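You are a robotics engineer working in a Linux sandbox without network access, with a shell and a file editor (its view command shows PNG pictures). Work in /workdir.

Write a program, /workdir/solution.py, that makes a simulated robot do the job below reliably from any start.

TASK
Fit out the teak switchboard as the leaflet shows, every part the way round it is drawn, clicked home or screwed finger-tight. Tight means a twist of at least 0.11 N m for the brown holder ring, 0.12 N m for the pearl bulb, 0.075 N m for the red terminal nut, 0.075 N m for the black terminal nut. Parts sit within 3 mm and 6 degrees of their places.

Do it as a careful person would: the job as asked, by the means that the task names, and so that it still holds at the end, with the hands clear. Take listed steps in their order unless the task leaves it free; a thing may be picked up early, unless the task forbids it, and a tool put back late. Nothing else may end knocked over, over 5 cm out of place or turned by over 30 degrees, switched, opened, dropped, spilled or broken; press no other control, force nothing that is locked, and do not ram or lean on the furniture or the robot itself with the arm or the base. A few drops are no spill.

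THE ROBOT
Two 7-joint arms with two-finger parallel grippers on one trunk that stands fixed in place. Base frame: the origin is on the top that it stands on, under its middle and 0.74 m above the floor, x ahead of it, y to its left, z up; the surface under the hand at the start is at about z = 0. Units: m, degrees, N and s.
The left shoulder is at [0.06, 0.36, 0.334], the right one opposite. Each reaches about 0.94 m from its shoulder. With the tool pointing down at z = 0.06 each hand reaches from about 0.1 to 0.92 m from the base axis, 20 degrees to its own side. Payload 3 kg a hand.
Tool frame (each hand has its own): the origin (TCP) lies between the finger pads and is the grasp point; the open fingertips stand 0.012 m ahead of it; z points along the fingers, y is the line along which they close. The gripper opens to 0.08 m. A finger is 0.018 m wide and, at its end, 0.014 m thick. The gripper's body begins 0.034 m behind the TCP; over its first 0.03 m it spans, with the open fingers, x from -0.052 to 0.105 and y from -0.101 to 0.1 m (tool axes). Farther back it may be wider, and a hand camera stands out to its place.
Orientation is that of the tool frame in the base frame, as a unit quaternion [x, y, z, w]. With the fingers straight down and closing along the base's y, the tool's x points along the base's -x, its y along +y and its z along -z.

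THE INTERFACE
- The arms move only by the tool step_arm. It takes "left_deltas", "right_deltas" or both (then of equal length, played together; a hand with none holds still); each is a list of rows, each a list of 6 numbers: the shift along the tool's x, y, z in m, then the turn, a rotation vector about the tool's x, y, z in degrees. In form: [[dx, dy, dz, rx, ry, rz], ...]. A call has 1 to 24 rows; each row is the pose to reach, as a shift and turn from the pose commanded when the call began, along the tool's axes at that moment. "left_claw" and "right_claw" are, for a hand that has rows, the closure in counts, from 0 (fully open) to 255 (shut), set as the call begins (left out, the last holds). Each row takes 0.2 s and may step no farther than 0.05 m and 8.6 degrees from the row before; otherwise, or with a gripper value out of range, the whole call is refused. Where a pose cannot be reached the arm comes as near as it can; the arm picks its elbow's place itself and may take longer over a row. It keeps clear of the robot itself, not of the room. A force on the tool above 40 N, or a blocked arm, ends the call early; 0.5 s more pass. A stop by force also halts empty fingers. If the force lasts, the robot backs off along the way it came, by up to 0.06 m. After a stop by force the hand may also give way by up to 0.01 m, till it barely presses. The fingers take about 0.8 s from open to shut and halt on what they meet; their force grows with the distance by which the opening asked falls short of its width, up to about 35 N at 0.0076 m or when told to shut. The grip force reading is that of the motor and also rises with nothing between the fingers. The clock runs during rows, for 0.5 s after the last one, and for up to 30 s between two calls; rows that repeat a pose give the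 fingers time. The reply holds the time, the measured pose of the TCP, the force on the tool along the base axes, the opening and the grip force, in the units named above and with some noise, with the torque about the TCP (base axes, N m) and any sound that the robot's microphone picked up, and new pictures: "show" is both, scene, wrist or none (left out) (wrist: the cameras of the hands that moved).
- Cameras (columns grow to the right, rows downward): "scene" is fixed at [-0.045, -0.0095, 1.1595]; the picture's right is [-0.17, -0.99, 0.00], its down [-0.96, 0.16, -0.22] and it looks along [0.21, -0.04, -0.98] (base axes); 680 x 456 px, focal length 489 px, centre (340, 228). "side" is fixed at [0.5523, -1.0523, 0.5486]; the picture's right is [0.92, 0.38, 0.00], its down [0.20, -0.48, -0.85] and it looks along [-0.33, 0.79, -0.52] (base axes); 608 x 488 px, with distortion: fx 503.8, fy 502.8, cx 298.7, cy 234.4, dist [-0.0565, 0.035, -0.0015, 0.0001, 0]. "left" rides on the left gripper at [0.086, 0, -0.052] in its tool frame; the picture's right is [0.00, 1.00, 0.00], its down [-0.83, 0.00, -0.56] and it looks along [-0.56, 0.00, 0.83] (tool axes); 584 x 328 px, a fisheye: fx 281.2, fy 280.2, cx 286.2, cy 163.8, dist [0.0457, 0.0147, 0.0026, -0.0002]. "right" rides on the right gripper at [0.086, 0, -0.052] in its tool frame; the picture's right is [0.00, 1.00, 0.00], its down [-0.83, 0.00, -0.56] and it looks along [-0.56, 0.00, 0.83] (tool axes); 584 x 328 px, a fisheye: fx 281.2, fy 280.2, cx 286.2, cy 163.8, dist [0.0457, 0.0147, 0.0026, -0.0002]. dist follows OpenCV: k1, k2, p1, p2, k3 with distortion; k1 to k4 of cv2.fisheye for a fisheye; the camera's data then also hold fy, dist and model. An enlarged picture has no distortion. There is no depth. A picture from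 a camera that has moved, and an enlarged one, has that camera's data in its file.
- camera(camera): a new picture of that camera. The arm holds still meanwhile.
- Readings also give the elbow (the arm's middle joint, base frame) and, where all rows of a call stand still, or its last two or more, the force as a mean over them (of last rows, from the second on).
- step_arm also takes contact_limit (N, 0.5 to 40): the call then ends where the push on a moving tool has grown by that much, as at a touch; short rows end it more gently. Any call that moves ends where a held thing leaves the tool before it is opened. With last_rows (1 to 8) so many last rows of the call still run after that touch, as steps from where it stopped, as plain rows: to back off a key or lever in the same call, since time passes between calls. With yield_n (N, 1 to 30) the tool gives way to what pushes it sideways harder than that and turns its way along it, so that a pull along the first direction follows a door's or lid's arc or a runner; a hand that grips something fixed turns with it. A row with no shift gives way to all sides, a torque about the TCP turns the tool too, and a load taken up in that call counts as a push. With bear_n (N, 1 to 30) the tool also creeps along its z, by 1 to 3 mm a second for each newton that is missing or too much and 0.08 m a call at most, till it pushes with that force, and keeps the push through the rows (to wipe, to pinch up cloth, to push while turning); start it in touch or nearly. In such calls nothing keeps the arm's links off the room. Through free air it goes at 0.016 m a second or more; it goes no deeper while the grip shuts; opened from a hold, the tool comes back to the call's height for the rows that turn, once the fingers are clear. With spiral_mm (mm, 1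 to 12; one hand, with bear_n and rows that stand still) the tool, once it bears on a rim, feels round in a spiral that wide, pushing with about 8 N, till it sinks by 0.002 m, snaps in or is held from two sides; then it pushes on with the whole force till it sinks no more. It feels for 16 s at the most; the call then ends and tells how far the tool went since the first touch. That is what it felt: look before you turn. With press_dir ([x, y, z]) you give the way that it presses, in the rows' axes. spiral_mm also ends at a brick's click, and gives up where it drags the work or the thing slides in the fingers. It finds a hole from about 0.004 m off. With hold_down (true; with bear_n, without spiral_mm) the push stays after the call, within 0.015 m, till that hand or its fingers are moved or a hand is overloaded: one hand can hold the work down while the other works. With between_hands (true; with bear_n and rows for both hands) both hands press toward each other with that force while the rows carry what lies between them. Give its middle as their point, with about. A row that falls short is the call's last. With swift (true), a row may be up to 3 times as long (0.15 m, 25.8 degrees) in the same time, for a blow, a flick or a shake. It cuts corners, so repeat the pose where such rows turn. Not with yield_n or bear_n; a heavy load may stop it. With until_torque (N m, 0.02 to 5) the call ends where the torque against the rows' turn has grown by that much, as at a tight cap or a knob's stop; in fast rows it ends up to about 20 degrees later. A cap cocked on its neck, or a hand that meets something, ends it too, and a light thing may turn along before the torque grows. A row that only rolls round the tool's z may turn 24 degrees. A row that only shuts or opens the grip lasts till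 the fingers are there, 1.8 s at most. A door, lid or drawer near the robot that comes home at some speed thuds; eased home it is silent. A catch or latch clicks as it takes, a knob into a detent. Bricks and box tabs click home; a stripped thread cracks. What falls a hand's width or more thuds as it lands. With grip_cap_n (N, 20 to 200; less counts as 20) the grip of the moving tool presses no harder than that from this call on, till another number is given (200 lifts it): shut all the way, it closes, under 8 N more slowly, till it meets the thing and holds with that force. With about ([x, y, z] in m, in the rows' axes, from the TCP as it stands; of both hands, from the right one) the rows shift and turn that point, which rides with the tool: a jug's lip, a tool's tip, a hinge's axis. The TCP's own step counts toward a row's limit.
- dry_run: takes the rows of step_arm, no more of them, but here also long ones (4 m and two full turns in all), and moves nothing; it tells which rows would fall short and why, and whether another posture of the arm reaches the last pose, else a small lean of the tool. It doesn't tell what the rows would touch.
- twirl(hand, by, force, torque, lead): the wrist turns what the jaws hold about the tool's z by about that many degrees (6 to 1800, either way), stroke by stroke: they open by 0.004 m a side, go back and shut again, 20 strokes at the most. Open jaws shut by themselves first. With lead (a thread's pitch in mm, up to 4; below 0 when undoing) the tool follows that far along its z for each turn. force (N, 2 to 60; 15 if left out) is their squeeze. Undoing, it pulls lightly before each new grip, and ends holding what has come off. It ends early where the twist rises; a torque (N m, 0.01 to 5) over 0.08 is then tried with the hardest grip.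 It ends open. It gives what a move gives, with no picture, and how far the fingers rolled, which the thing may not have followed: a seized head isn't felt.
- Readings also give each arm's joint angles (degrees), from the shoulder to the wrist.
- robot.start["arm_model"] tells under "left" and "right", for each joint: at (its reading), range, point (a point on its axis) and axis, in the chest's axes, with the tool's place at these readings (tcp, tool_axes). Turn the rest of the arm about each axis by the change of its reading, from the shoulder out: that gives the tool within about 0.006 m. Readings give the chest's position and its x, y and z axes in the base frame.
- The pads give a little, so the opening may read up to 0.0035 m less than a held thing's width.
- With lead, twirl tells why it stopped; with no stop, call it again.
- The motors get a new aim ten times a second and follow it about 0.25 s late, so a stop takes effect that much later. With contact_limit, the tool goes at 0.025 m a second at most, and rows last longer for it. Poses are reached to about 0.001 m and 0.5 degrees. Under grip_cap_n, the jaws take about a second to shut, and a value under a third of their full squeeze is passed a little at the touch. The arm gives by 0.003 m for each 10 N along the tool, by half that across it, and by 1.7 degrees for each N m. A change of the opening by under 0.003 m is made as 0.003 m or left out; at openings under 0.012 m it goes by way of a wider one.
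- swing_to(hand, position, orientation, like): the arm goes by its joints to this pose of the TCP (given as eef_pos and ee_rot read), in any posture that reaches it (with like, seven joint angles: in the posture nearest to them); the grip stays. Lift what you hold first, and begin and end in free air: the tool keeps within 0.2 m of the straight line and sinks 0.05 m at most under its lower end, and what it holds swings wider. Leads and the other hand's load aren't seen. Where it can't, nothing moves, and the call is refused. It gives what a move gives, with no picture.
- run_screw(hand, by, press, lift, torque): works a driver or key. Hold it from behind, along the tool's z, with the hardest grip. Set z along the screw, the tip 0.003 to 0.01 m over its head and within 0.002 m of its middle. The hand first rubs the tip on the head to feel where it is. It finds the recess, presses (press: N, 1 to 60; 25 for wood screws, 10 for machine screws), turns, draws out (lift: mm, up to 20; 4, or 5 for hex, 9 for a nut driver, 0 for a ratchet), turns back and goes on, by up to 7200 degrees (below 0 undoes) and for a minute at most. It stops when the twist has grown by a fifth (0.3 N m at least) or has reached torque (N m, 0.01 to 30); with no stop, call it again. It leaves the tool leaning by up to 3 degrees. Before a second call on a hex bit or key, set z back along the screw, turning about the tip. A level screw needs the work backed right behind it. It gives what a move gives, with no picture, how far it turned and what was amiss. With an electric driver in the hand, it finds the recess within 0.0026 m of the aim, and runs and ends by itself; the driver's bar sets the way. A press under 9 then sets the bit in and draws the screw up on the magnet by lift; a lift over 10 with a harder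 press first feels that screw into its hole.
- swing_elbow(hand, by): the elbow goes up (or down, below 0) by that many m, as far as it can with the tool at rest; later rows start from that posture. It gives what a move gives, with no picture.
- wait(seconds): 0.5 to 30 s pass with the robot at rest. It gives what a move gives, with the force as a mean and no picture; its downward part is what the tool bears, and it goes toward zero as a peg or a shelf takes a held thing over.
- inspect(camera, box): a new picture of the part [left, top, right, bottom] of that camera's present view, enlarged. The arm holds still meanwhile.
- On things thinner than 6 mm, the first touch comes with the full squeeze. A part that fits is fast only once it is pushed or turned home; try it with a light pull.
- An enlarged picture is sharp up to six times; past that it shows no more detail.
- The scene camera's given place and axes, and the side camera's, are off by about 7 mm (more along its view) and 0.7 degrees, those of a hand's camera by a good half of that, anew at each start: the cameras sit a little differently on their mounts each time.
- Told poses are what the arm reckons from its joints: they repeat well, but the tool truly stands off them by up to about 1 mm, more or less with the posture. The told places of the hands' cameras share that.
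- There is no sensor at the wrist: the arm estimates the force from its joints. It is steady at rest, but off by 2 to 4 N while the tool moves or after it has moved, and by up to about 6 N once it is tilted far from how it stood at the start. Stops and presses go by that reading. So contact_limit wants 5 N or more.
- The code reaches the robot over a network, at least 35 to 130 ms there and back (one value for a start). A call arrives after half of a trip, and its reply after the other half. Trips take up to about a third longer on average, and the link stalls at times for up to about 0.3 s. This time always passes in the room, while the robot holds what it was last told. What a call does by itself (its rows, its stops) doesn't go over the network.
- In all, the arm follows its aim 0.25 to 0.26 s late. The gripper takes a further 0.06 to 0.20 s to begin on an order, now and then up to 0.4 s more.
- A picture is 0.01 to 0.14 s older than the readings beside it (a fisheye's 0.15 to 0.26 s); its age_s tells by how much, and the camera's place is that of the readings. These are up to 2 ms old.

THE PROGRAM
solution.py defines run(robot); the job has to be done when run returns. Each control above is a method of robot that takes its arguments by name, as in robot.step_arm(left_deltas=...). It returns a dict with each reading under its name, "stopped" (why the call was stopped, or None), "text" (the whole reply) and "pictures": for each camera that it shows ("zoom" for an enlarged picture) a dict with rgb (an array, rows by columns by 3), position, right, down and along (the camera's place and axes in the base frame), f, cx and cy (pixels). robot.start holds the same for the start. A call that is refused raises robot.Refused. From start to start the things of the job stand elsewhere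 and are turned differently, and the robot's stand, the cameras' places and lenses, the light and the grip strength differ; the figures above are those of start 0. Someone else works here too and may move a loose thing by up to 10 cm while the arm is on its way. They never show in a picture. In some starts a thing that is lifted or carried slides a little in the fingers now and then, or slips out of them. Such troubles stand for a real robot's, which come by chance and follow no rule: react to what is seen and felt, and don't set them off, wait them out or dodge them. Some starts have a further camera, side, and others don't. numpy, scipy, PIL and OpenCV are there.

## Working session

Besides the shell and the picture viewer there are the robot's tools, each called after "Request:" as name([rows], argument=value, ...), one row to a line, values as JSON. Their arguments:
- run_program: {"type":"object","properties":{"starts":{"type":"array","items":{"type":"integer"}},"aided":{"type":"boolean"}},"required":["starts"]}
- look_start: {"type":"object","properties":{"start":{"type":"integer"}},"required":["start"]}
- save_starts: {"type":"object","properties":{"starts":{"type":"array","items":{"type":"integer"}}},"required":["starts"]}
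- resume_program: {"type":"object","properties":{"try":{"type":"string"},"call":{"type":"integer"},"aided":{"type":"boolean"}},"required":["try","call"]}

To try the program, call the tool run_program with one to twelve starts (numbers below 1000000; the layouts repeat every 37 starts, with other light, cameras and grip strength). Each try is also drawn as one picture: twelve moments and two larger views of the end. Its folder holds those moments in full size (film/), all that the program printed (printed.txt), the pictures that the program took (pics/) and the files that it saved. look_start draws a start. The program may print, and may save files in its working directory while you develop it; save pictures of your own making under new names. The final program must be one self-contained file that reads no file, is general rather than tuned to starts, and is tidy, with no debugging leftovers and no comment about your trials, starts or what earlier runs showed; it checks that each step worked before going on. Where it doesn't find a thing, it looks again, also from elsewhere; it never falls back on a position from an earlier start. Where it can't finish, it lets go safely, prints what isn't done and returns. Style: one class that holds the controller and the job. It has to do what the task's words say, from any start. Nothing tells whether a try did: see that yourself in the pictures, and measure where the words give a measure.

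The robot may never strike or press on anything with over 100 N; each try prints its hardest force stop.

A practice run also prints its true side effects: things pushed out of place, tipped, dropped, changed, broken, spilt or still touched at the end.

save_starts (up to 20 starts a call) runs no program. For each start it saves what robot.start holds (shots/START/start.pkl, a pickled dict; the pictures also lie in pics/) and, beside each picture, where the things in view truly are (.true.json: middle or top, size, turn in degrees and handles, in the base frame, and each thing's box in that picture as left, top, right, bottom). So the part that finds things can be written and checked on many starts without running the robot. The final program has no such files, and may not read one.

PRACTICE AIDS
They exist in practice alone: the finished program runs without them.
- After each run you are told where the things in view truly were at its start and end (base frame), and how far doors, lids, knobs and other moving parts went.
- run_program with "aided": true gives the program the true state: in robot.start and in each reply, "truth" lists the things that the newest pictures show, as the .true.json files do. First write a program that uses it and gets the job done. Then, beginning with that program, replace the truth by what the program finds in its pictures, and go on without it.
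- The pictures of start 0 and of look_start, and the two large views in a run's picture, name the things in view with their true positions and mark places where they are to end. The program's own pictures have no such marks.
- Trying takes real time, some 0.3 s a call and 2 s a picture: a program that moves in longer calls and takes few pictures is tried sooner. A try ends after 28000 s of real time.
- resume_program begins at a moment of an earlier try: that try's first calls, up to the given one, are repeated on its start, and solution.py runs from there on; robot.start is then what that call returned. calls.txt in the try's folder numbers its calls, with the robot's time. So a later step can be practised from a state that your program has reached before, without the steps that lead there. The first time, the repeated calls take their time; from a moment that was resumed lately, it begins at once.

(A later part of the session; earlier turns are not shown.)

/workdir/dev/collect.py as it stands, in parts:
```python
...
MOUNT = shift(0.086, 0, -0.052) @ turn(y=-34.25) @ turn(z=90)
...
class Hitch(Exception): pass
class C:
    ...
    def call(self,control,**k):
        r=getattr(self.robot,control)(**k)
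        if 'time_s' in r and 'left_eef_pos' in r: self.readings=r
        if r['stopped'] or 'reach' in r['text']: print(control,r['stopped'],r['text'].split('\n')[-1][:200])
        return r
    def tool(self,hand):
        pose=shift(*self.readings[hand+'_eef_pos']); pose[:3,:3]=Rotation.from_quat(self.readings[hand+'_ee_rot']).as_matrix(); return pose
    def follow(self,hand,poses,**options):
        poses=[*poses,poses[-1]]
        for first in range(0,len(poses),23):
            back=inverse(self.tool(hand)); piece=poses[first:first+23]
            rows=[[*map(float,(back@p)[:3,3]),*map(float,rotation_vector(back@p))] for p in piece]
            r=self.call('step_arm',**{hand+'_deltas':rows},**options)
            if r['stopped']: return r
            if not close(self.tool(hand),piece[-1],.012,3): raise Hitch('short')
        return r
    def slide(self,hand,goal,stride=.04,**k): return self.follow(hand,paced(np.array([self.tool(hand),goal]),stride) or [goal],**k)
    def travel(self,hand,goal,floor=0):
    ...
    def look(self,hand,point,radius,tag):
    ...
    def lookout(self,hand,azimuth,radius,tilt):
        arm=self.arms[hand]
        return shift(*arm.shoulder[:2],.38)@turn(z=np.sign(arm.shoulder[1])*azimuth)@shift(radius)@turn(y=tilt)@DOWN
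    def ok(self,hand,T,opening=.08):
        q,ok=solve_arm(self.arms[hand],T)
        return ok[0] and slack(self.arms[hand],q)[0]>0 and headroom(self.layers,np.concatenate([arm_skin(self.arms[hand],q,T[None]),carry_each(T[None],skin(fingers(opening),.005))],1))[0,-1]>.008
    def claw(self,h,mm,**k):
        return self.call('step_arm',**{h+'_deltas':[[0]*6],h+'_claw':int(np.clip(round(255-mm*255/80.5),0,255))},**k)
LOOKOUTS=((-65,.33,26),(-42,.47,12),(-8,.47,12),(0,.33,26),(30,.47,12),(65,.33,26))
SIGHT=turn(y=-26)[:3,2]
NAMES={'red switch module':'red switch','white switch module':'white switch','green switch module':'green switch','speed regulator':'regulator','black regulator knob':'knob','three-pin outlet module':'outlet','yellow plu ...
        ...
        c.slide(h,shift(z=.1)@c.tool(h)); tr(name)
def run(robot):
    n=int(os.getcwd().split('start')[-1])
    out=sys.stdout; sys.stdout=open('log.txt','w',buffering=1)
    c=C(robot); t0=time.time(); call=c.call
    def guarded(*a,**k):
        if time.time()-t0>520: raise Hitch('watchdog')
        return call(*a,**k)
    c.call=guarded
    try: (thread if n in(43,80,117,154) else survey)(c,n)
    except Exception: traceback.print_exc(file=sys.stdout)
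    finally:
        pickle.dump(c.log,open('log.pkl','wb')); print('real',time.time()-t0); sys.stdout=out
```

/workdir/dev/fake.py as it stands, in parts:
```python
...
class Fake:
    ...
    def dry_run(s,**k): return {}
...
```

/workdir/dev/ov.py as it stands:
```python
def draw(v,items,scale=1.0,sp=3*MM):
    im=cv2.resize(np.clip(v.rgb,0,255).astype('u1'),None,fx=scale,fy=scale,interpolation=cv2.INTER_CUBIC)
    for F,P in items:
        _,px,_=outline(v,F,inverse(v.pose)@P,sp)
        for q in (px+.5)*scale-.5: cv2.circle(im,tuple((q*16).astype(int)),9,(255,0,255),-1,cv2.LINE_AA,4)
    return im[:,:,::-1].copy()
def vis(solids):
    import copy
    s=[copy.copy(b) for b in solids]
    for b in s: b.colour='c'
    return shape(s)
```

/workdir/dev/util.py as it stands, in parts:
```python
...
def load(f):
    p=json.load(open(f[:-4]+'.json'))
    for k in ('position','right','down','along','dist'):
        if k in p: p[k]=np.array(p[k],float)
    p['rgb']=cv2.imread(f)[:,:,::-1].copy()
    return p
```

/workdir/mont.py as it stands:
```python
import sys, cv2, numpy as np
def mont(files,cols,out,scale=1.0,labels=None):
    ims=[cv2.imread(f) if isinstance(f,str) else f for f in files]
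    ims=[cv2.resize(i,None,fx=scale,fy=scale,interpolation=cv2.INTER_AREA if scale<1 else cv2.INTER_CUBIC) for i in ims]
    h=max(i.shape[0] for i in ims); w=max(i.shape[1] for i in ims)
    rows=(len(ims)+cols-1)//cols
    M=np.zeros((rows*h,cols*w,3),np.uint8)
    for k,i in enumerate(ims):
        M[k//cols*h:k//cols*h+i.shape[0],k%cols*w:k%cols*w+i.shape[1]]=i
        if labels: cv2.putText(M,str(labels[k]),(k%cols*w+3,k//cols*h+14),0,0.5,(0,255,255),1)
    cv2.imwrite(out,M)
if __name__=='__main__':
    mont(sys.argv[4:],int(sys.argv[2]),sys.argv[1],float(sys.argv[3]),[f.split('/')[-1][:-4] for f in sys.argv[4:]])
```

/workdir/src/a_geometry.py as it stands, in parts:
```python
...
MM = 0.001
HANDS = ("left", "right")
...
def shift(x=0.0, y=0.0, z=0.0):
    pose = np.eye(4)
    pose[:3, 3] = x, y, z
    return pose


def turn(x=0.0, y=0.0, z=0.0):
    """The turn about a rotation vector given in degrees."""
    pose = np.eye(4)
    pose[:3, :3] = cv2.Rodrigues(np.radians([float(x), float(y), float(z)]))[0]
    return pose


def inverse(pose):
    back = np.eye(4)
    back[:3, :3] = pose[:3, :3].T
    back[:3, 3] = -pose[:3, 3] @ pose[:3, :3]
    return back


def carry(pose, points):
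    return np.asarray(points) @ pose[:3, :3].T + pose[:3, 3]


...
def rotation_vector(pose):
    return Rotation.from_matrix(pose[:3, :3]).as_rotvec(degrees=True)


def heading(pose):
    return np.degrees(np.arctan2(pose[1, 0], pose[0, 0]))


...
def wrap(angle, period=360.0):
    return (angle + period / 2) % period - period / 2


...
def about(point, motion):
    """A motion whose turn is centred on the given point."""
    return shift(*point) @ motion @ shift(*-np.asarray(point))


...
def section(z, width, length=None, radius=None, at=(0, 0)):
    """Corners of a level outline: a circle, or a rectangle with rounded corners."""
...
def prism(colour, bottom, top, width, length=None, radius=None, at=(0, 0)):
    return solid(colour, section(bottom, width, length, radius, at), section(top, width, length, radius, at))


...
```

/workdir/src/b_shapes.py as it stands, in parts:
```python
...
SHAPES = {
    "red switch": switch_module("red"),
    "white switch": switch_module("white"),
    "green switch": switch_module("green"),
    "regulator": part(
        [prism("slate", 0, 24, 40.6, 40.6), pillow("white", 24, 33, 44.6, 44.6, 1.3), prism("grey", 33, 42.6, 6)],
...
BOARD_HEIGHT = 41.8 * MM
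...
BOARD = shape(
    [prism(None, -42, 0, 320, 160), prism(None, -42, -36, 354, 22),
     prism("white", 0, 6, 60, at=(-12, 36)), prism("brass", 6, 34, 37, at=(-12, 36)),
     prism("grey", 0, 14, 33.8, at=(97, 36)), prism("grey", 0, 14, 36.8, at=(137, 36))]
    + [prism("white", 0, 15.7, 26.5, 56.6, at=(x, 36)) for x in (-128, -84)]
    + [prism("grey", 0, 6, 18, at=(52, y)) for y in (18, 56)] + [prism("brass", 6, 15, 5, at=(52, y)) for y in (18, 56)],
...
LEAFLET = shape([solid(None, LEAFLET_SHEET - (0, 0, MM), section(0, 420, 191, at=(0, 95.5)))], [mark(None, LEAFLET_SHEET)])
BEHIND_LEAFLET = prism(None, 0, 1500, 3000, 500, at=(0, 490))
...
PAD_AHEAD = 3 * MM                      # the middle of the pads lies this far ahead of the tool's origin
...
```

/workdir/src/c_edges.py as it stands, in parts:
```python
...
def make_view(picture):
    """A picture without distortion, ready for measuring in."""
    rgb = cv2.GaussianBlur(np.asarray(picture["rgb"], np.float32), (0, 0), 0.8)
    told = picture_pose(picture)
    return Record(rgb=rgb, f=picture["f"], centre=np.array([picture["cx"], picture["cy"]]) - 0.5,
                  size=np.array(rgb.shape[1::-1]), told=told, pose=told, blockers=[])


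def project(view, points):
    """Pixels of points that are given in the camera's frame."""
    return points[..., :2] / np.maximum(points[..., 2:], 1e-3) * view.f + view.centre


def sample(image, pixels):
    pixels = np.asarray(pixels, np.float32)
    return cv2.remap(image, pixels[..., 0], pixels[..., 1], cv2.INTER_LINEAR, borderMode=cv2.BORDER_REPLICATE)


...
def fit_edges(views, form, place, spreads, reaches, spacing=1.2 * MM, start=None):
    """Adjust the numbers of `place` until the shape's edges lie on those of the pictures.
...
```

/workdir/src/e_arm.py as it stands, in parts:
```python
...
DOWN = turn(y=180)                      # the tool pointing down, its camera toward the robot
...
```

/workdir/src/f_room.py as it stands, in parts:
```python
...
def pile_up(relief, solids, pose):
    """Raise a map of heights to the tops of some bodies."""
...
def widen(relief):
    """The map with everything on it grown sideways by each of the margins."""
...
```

```bash
cd /workdir
grep -B4 -A3 "^step_arm" runs/011_start22/log.txt | cut -c1-170 | head -14;  grep -B3 -A3 "^step_arm" runs/011_start0/log.txt | cut -c1-170| head -12; grep -h "in survey" -A1 runs/011_start{22,0}/log.txt | cut -c1-150; sed -n '2,22p' runs/011_start3/log.txt | cut -c1-140; python3 - <<'EOF'
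import pickle,sys
sys.path.insert(0,'/workdir')
from mont import mont
L=pickle.load(open('/workdir/runs/011_start32/log.pkl','rb'))
mont([l['picture']['rgb'][:,:,::-1] for l in L[:12]],4,'/workdir/v/a.png',0.62)
print([(l['tag'],l['box'],l['picture']['f'],l['picture']['cx'],l['picture']['cy']) for l in (L[0],L[12],L[16],L[17],L[18])])
EOF
```

```text
right [0.38 0.15 0.23] [ 60.  16.  -1. 112.  -6.  52. -87.] [28.2, 18.9, 33.3, 112.0, -19.5, 53.7, -77.5] 40.0
right [0.39 0.18 0.23] [  59.   21.    0.  105.    0.   54. -161.] [21.0, 27.3, 42.2, 104.5, -21.2, 56.6, -147.6] 42.9
right [ 0.31 -0.06  0.14] [  50.   -4.   -0.  158.    0.   26. -121.] [10.3, -6.0, 41.7, 158.1, 8.4, 26.4, -126.7] 45.3
right [ 0.44 -0.05  0.14] [ 39.   9.   0. 140.   0.  31. -27.] [13.1, 10.2, 25.1, 139.3, -8.2, 32.0, -21.0] 51.0
step_arm None chest axes: [[1.0, 0.0, 0.0], [0.0, 1.0, 0.0], [0.0, 0.0, 1.0]]
right [0.21 0.26 0.14] [ 76.  30.   0. 107.   0.  44. -49.] [42.6, 35.2, 36.5, 106.4, -27.5, 47.4, -31.6] 55.5
step_arm None chest axes: [[1.0, 0.0, 0.0], [0.0, 1.0, 0.0], [0.0, 0.0, 1.0]]
Traceback (most recent call last):
  File "solution.py", line 593, in run
    try: (thread if n in(43,80,117,154) else survey)(c,n)
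left [ 0.4  -0.15  0.23] [  56.   17.   -0.  111.   -0.   52. -161.] [15.0, 23.6, 45.1, 110.2, -20.1, 54.6, -147.9] 79.6
left [0.48 0.31 0.14] [  7.   1.   0. 151.   0.  28. -19.] [-4.6, 0.8, 11.1, 151.4, -0.1, 28.1, -19.4] 86.5
left [0.37 0.1  0.14] [ 40.  -2.  -0. 155.   0.  27.  -7.] [13.3, -2.2, 27.0, 155.2, 2.0, 26.8, -8.5] 90.7
step_arm None chest axes: [[1.0, 0.0, 0.0], [0.0, 1.0, 0.0], [0.0, 0.0, 1.0]]
left [ 0.18 -0.23  0.15] [ 78.  23.  -0. 117.  -0.  40. -77.] [34.8, 31.7, 44.9, 115.5, -31.2, 45.8, -55.9] 96.5
step_arm None chest axes: [[1.0, 0.0, 0.0], [0.0, 1.0, 0.0], [0.0, 0.0, 1.0]]
Traceback (most recent call last):
  File "solution.py", line 593, in run
    try: (thread if n in(43,80,117,154) else survey)(c,n)
  File "solution.py", line 547, in survey
    c.slide(h,T,.02); c.look(h,t['centre'],.045,'low '+NAMES[t['name']])
--
  File "solution.py", line 547, in survey
    c.slide(h,T,.02); c.look(h,t['centre'],.045,'low '+NAMES[t['name']])
left [0.2  0.06 0.38] [ 65. -23.  -0. 133.   0.  96.   0.] [14.8, -32.8, 42.2, 132.4, 13.9, 98.8, -18.6] 9.6
left [0.41 0.05 0.38] [ 42.  -8.  -0. 118.   0.  81.   0.] [-0.4, -10.2, 39.7, 118.2, 5.8, 82.1, -5.5] 11.6
left [0.53 0.29 0.38] [  8.  -8.  -0. 118.   0.  81.   0.] [-15.1, -9.0, 21.7, 119.0, 3.2, 81.1, -2.4] 14.0
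left [0.39 0.36 0.38] [  0. -23.  -0. 133.   0.  96.   0.] [-21.3, -24.3, 18.5, 132.5, 4.9, 96.8, -6.4] 15.9
left [0.47 0.6  0.38] [-30.  -8.  -0. 118.   0.  81.   0.] [-34.6, -7.8, 4.5, 118.3, 0.2, 81.5, -0.6] 18.2
left [0.2  0.66 0.38] [-65. -23.  -0. 133.   0.  96.   0.] [-52.8, -23.7, -10.8, 133.2, -2.5, 96.1, 3.9] 20.6
right [ 0.2  -0.66  0.38] [-65. -23.  -0. 133.   0.  96.   0.] [-19.9, -30.3, -38.5, 132.3, -11.8, 98.2, 16.2] 21.9
right [ 0.47 -0.6   0.38] [-30.  -8.  -0. 118.   0.  81.   0.] [0.8, -8.8, -28.9, 118.3, -3.9, 82.0, 3.2] 24.5
right [ 0.39 -0.36  0.38] [  0. -23.  -0. 133.   0.  96.   0.] [15.0, -24.0, -13.1, 133.0, -3.4, 96.1, 4.6] 26.8
right [ 0.53 -0.29  0.38] [  8.  -8.  -0. 118.   0.  81.   0.] [18.7, -7.7, -10.2, 118.2, -1.4, 81.8, 1.1] 28.6
right [ 0.41 -0.05  0.38] [ 42.  -8.  -0. 118.   0.  81.   0.] [34.0, -8.0, 7.7, 118.5, 0.8, 81.1, -0.6] 31.0
right [ 0.2  -0.06  0.38] [ 65. -23.  -0. 133.   0.  96.   0.] [46.8, -24.0, 15.7, 132.8, 4.2, 96.5, -5.6] 33.0
right [0.4  0.17 0.23] [53. 26.  1. 96. 11. 69. 41.] [42.1, 26.1, 13.9, 96.4, 5.2, 68.4, 44.8] 36.1
right [0.4  0.22 0.23] [ 63.  47.  -1.  61.  -6.  97. -16.] [50.9, 48.1, 18.9, 60.8, -19.2, 98.8, -9.6] 39.2
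right [0.4  0.16 0.23] [ 58.  18.  -1. 110.  -6.  53. -87.] [26.2, 21.5, 34.5, 108.9, -21.1, 55.1, -76.8] 42.2
right [0.41 0.19 0.23] [  57.   23.    0.  102.    0.   55. -161.] [18.7, 30.7, 44.5, 100.8, -24.4, 58.9, -146.3] 45.3
right [ 0.31 -0.16  0.14] [  38.  -15.   -0.  170.    0.   25. -111.] [7.1, -18.0, 38.0, 169.3, 25.0, 27.2, -127.4] 48.4
right [0.27 0.04 0.15] [ 62.   3.   0. 148.   0.  30. -63.] [0.6, 5.0, 60.1, 147.5, -8.8, 30.1, -57.3] 52.8
right [0.28 0.19 0.14] [ 68.  23.   0. 118.   0.  39. -42.] [27.6, 31.1, 42.2, 115.8, -29.8, 44.5, -22.3] 56.8
right [ 0.2  -0.66  0.38] [-65. -23.  -0. 133.   0.  96.   0.] [-50.6, -23.8, -12.7, 132.9, -3.4, 96.4, 4.4] 67.7
left [0.4  0.17 0.23] [ 26. -13.  -1. 147.  12.  57.  36.] [-11.9, -15.9, 36.4, 146.3, 22.5, 60.1, 28.1] 71.6
[('survey', [134, 0, 437, 246], 444.6, 293.4, 377.3), ('board', [143, 0, 428, 247], 478.1, 293.5, 381.5), ('wide grey capacitor', [76, 0, 495, 252], 292.6, 293.2, 349.8), ('hover grey capacitor', [215, 55, 356, 196], 1092.9, 294.7, 453.7), ('low grey capacitor', [195, 99, 376, 280], 835.8, 294.1, 204.8)]
```

View /workdir/v/a.png

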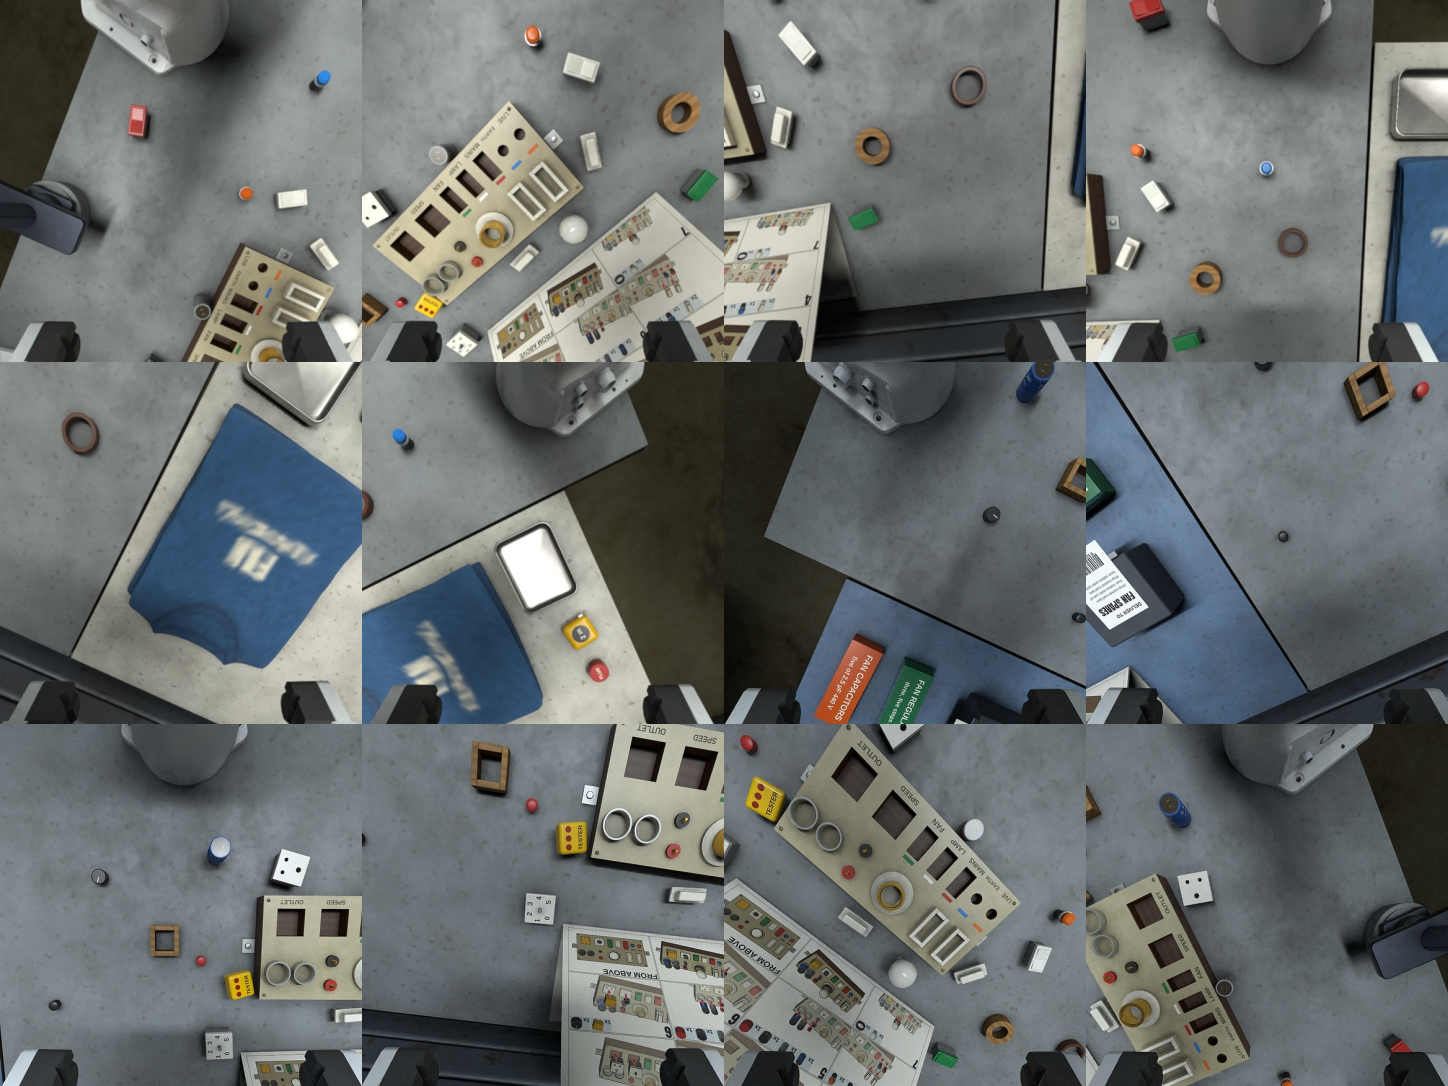

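```bash
cd /workdir && python3 - <<'EOF'
s=open('dev/collect.py').read()
s=s.replace("poses=[*poses,poses[-1]]","poses=[*poses,poses[-1],poses[-1]]")
s=s[:s.index("def run(robot):")]
s+='''
def row(c,h,p):
    d=inverse(c.tool(h))@p; return [*map(float,d[:3,3]),*map(float,rotation_vector(d))]
def probe(c,n):
    mode={100:'other',101:'own',102:'trunk',103:'trunk'}[n]; rng=np.random.default_rng(n); h='left'
    c.travel('right',c.lookout('right',*LOOKOUTS[-1]),.36); c.call('camera',camera='scene')
    centre={'other':(.06,-.36),'own':(.06,.36),'trunk':(0,0)}[mode]
    for q7 in((0,) if mode=='own' else(20,-110)):
        c.travel(h,shift(*{'other':(.36,-.12),'own':(.46,.36),'trunk':(.36,0)}[mode],.2)@turn(z={'other':-60,'own':0,'trunk':-60}[mode]+q7)@turn(y=30*(mode=='own'))@DOWN,.36)
        t0=time.time()
        for k in range(400):
            if time.time()-t0>(200 if mode=='own' else 100): break
            phi=rng.uniform(*{'other':(-20,110),'own':(-70,70),'trunk':(-70,70)}[mode]); z=rng.uniform(.02,.14)
            P=[shift(*centre,z)@turn(z=phi)@shift(r)@turn(z=-phi) for r in(.33,.04)]
            d=(P[0]+P[1])[:3,3]/2-c.arms[h].shoulder; az=np.degrees(np.arctan2(d[1],d[0]))
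            R=turn(z=az+rng.uniform(-45,45))@turn(y=rng.uniform(20,65)) if mode=='own' else turn(z=az+q7+rng.uniform(-65,65))@turn(y=rng.uniform(-35,55)*(rng.random()<.4))
            P=[p@R@DOWN for p in P]
            r=c.robot.dry_run(left_deltas=[row(c,h,p) for p in P]); c.log.append((P,r['text']))
def grab(c,h,name,near,height,across,yaw=None):
    t=dict(centre=near,yaw=0)
    for i in range(3):
        d=np.array(t['centre'])-c.arms[h].shoulder; az=np.degrees(np.arctan2(d[1],d[0]))+c.arms[h].sense*45
        T=shift(*t['centre'][:2],height+PAD_AHEAD)@turn(z=az+wrap(t['yaw']+across-90-az,180))@DOWN
        if not c.ok(h,shift(z=.1)@T): return None
        c.travel(h,shift(z=.1)@T); r=c.look(h,t['centre'],.2,'x')
        t=min([u for u in r['truth'] if u['name']==name] or [t],key=lambda u:np.linalg.norm(np.subtract(u['centre'],near)))
    c.slide(h,shift(z=.04)@T); r=c.slide(h,T,.004,contact_limit=8); c.claw(h,0); c.slide(h,shift(z=.1)@T); c.look(h,carry(c.tool(h),(0,0,.015)),.045,'held '+NAMES[name])
    return T
def ring(c,n):
    h='left'; c.travel('right',c.lookout('right',*LOOKOUTS[-1]),.36); c.travel(h,c.lookout(h,0,.36,0),.36)
    grab(c,h,'brown holder ring',(0.414,0.399,.008),.012,90); print('grip',c.readings[h+'_grip_width'])
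    def tell(r): print(' | '.join(l for l in r['text'].split('\\n') if not any(w in l for w in('elbow','chest','ee_rot','right_','mean','gripper_force','joint','torque:'))))
    def tr():
        r=c.look(h,carry(c.tool(h),(0,0,.03)),.06,'ring'); print([(t['centre'],t['yaw'],t['tilt']) for t in r['truth'] if 'ring' in t['name']])
    T=shift(*carry(BO32,(-.012,.036,.015)))@turn(z=-90)@DOWN
    c.travel(h,shift(z=.04)@T,.2); c.slide(h,shift(z=.038)@T); tr(); tell(c.slide(h,shift(z=.006)@T,.003,contact_limit=6)); tr()
    for tq in(.2,.2,.2,.2,.3,.45):
        r=c.call('twirl',hand=h,by=1440 if tq==.2 else 90,force=15,torque=tq,lead=2); print('TQ',tq); tell(r); tr()
    c.slide(h,shift(z=.1)@c.tool(h)); tr()
def drops(c,n):
    rng=np.random.default_rng(n); truth={}
    B=pickle.load(open('/workdir/dev/boards.pkl','rb'))[n%37]; B=shift(*B[:2,3],BOARD_HEIGHT)@turn(z=-90)
    c.travel('right',c.lookout('right',*LOOKOUTS[-1]),.36); c.travel('left',c.lookout('left',*LOOKOUTS[-1]),.36)
    things=c.call('camera',camera='scene')['truth']; rng.shuffle(things)
    pile_up(c.relief,BOARD.solids,B)
    for dx in(-.05,.05): pile_up(c.relief,LEAFLET.solids+[BEHIND_LEAFLET],B@shift(dx,.18,-.042))
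    for t in things: pile_up(c.relief,[prism(None,0,t['centre'][2]*2000,50)],shift(*t['centre'][:2]))
    c.layers=widen(c.relief)
    for h in HANDS:
        k=0
        for t in things:
            d=np.array(t['centre'])-c.arms[h].shoulder; b=carry(inverse(B),t['centre'])
            if k>=4 or 'tester' in t['name'] or not .31<np.hypot(*d[:2])<.6 or d[1]*np.sign(c.arms[h].shoulder[1])<-.36 or t['centre'][0]<.17 or (abs(b[0])<.22 and abs(b[1])<.14) or b[1]>.14: continue
            hold=SHAPES[NAMES[t['name']]].holds[0]; c.claw(h,hold.width/MM+20)
            T=grab(c,h,t['name'],t['centre'],hold.height+.0015,hold.across or 0)
            if T is None: continue
            k+=1; w=c.readings[h+'_grip_width']; c.slide(h,shift(z=.11)@T@turn(*rng.uniform(-20,20,2))); r=c.claw(h,80); c.call('wait',seconds=1.5)
            print('DROP',t['name'],w,T[:2,3],[(u['centre'],u['tilt']) for u in c.look(h,T[:3,3],.25,'dropped')['truth'] if u['name']==t['name']])
        c.travel(h,c.lookout(h,*LOOKOUTS[-1]))
    for h in HANDS:
        for L in LOOKOUTS:
            T=c.lookout(h,*L); c.travel(h,T,.36); r=c.look(h,carry(T,MOUNT[:3,3]+SIGHT),.6,'survey')
def run(robot):
    n=int(os.getcwd().split('start')[-1])
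    out=sys.stdout; sys.stdout=open('log.txt','w',buffering=1)
    c=C(robot); t0=time.time(); call=c.call
    def guarded(*a,**k):
        if time.time()-t0>480: raise Hitch('watchdog')
        return call(*a,**k)
    c.call=guarded
    try: (probe if n in(100,101,102,103) else ring if n==32 else drops)(c,n)
    except Exception: traceback.print_exc(file=sys.stdout)
    finally:
        pickle.dump(c.log,open('log.pkl','wb')); print('real',time.time()-t0); sys.stdout=out
'''
open('dev/collect2.py','w').write(s)
EOF
cat > src/d_board.py <<'EOF'
# ---------------------------------------------------------------- finding the board and the leaflet

def glimpse(view, points):
    """The pixels of points of the base frame, and which of them the view shows."""
    ahead = carry(inverse(view.pose), points)
    pixels = project(view, ahead)
    return pixels, (pixels > 0).all(-1) & (pixels < view.size - 1).all(-1) & (ahead[..., 2] > 0.02)


def mosaic(views, images, points):
    """The mean of what one image per view holds at a grid of points."""
    total = count = 1e-6
    for view, image in zip(views, images):
        pixels, shown = glimpse(view, points)
        total, count = total + shown * sample(image, pixels), count + shown
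    return (total / (count + 1e-3)).astype(np.float32)


def fit_pose(views, form, pose, spreads, reaches, spacing=1.2 * MM):
    """The pose near the given one that suits the pictures best, and the share of edges that fit.

    The spreads (mm and degrees) go by the shape's own axes; the reaches are in mm.
    """
    def moved(numbers):
        return pose @ about(form.middle, shift(*numbers[:3] * MM) @ turn(*numbers[3:]))

    numbers, support = fit_edges(views, form, lambda numbers, view: inverse(view.pose) @ moved(numbers),
                                 np.maximum(spreads, 1e-3), np.array(reaches) * MM, spacing)
    return moved(numbers), support


def find_board(views):
    """The pose of the board, by the cream colour and then the edges of its face plate."""
    cell = 5 * MM
    grid = np.moveaxis(np.mgrid[0:0.8:cell, -0.7:0.7:cell, BOARD_HEIGHT:1][..., 0], 0, -1)
    cream = mosaic(views, [(view.rgb[..., :2].min(2) - view.rgb[..., 2]) / (view.rgb.mean(2) + 60) for view in views], grid)
    cream = np.clip(cream - np.median(cream), 0, 0.12)
    guesses = []
    for angle in range(0, 180, 3):
        stencil = np.zeros((91, 91), np.float32)
        for size, weight in (((380, 220), -1), ((320, 160), 1)):
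            corners = carry(turn(z=angle), section(0, *size))[:, 1::-1] / cell + 45
            cv2.fillConvexPoly(stencil, np.int32(corners * 16), weight, shift=4)
        _, merit, _, (column, row) = cv2.minMaxLoc(cv2.filter2D(cream, -1, stencil, borderType=cv2.BORDER_CONSTANT))
        guesses.append((merit, angle, *grid[row, column]))
    _, angle, *place = max(guesses)
    views = [view for view in views if glimpse(view, place)[1]]
    pose, support = max((fit_pose(views, BOARD, shift(*place) @ turn(z=angle + flip), (10, 10, 0, 0, 0, 3), (12, 9, 6, 5), 5 * MM)
                         for flip in (0, 180)), key=lambda fit: fit[1])
    return pose, support


def calibrate(views, board):
    """The board's pose and the error of a camera's mount, from that camera's views of the board."""
    def unpack(numbers):
        return board @ shift(*numbers[:3]) @ turn(z=numbers[3]), shift(*numbers[4:7]) @ turn(*numbers[7:])

    def place(numbers, view):
        pose, error = unpack(numbers)
        return inverse(view.told @ error) @ pose

    numbers, support = fit_edges(views, BOARD, place, [0.01, 0.01, 0.001, 2] + [0.005] * 3 + [0.5] * 3,
                                 MM * np.array([9, 8, 6, 4, 3, 2, 1.2, 1]), 4 * MM)
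    return *unpack(numbers), support
EOF
cat > dev/world.py <<'EOF'
import sys,pickle,time,glob,os; sys.path[:0]=['/workdir/dev','/workdir']
from mont import mont
for f in sorted(glob.glob('/workdir/src/*.py')): exec(compile(open(f).read(),f,'exec'))
exec(open('/workdir/dev/ov.py').read())
np.set_printoptions(suppress=True,linewidth=160)
def views_of(run):
    V=[]
    for l in pickle.load(open(f'/workdir/runs/{run}/log.pkl','rb')):
        v=make_view(l['picture']); v.tag=l['tag']; v.hand=l['hand']; v.truth=l['truth']; v.opening=l['opening']; V.append(v)
    return V
EOF
cat > dev/t_board.py <<'EOF'
exec(open('/workdir/dev/world.py').read())
for s in (32,3,23,13,10,22,0,1):
    V=views_of(f'011_start{s}'); t=time.time()
    B,sp=find_board([v for v in V if v.tag=='survey']); print(s,B[:3,3].round(4),heading(B).round(1),round(sp,2),round(time.time()-t,1))
    for h in HANDS:
        W=[v for v in V if v.hand==h and v.tag in('survey','board') and glimpse(v,B[:3,3])[1]]; t=time.time()
        b,e,sp=calibrate(W,B); print('  ',h,len(W),(b[:3,3]*1e3).round(1),heading(b).round(2),(e[:3,3]*1e3).round(1),rotation_vector(e).round(2),round(sp,2),round(time.time()-t,1))
EOF
timeout 200 python3 dev/t_board.py
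```

```text
32 [ 0.3793 -0.0786  0.0418] -90.3 0.72 0.8
   left 6 [379.4 -79.6  41.9] -90.12 [ 2.2 -2.3 -5.5] [-0.06 -0.65  0.38] 0.81 0.4
   right 7 [379.9 -80.2  43. ] -89.97 [-1.9 -1.   4.4] [-0.01 -0.07 -0.23] 0.85 0.5
3 [0.3823 0.1669 0.0418] -90.2 0.62 0.8
   left 8 [380.9 168.9  41.9] -89.87 [ 0.5  0.1 -6.9] [0.4  0.15 0.07] 0.9 0.5
   right 5 [380.7 170.   42.8] -90.06 [ 0.6  0.3 -5.2] [-0.34  0.14 -0.03] 0.77 0.3
23 [ 0.2744 -0.0793  0.0418] -89.5 0.72 0.7
   left 6 [280.8 -79.8  41.9] -89.95 [ 0.4 -0.9  0.7] [-0.11 -0.22  0.31] 0.9 0.4
   right 6 [279.4 -80.   43.5] -89.95 [-3.7  0.7  1.9] [-0.18 -0.18  0.36] 0.88 0.4
13 [ 0.3322 -0.1754  0.0418] -89.6 0.65 0.8
   left 5 [ 330.1 -177.8   43.1] -90.63 [ 5.2  2.2 -1.5] [ 0.14 -0.2   0.08] 0.43 0.4
   right 8 [ 329.4 -181.2   42.6] -89.95 [-0.4 -6.6  1.2] [ 0.07 -0.21 -0.24] 0.9 0.5
10 [ 0.3325 -0.1295  0.0418] -90.0 0.69 0.8
   left 5 [ 330.6 -130.    42.1] -90.05 [-3.6  2.2  0.1] [-0.09 -0.2   0.17] 0.9 0.3
   right 8 [ 329.6 -130.2   43. ] -89.94 [ 1.7 -3.9  6.3] [-0.2  -0.02 -0.29] 0.88 0.5
22 [0.3765 0.1693 0.0418] -90.9 0.51 0.8
   left 4 [381.1 169.9  43.2] -89.82 [ -0.4  -0.  -12.5] [-0.13  0.36 -0.11] 0.86 0.2
   right 5 [379.7 169.8  42.7] -90.13 [-0.7  2.7  8.1] [ 0.25 -0.54 -0.35] 0.77 0.3
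0 [ 0.3793 -0.1271  0.0418] -89.7 0.73 0.8
   left 5 [ 381.3 -129.6   41.9] -90.05 [ 0.6 -3.   1.8] [0.25 0.08 0.18] 0.92 0.4
   right 8 [ 380.3 -128.6   42.8] -89.94 [ 1.6  1.4 -0.2] [ 0.09 -0.43 -0.31] 0.88 0.5
1 [0.3756 0.0181 0.0418] -90.1 0.61 0.7
   left 6 [379.7  20.   40.2] -90.09 [ 0.9  5.  -3.5] [ 0.28 -0.72 -0.17] 0.85 0.4
   right 6 [380.5  19.3  41.4] -90.08 [-0.9  2.7  1.8] [-0.14 -0.19  0.03] 0.82 0.4
```

```bash
cd /workdir && ls && ls src dev runs && wc -l src/*.py dev/*.py
```

```text
dev
mont.py
pics
runs
shots
solution.py
src
start0
v
dev:
base.py
boards.pkl
cal6_left.pkl
collect.py
collect2.py
exp1.py
exp2.py
fake.py
fitboard.py
fitparts.py
layouts.py
ov.py
t_board.py
util.py
world.py

runs:
003_start6
004_start0
005_start6
006_start1
006_start2
006_start3
006_start6
007_start0
007_start6
008_start0
008_start6
009_start117
009_start43
009_start6
009_start80
010_start117
010_start154
010_start191
010_start228
010_start43
010_start6
010_start80
011_start0
011_start1
011_start10
011_start117
011_start13
011_start154
011_start22
011_start23
011_start3
011_start32
011_start43
011_start80

src:
a_geometry.py
b_shapes.py
c_edges.py
d_board.py
e_arm.py
f_room.py
  151 src/a_geometry.py
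  169 src/b_shapes.py
  131 src/c_edges.py
   64 src/d_board.py
   54 src/e_arm.py
   81 src/f_room.py
   66 dev/base.py
  141 dev/collect.py
  203 dev/collect2.py
   60 dev/exp1.py
   81 dev/exp2.py
   25 dev/fake.py
   56 dev/fitboard.py
   80 dev/fitparts.py
   27 dev/layouts.py
   11 dev/ov.py
    7 dev/t_board.py
    7 dev/util.py
   10 dev/world.py
 1424 total
```

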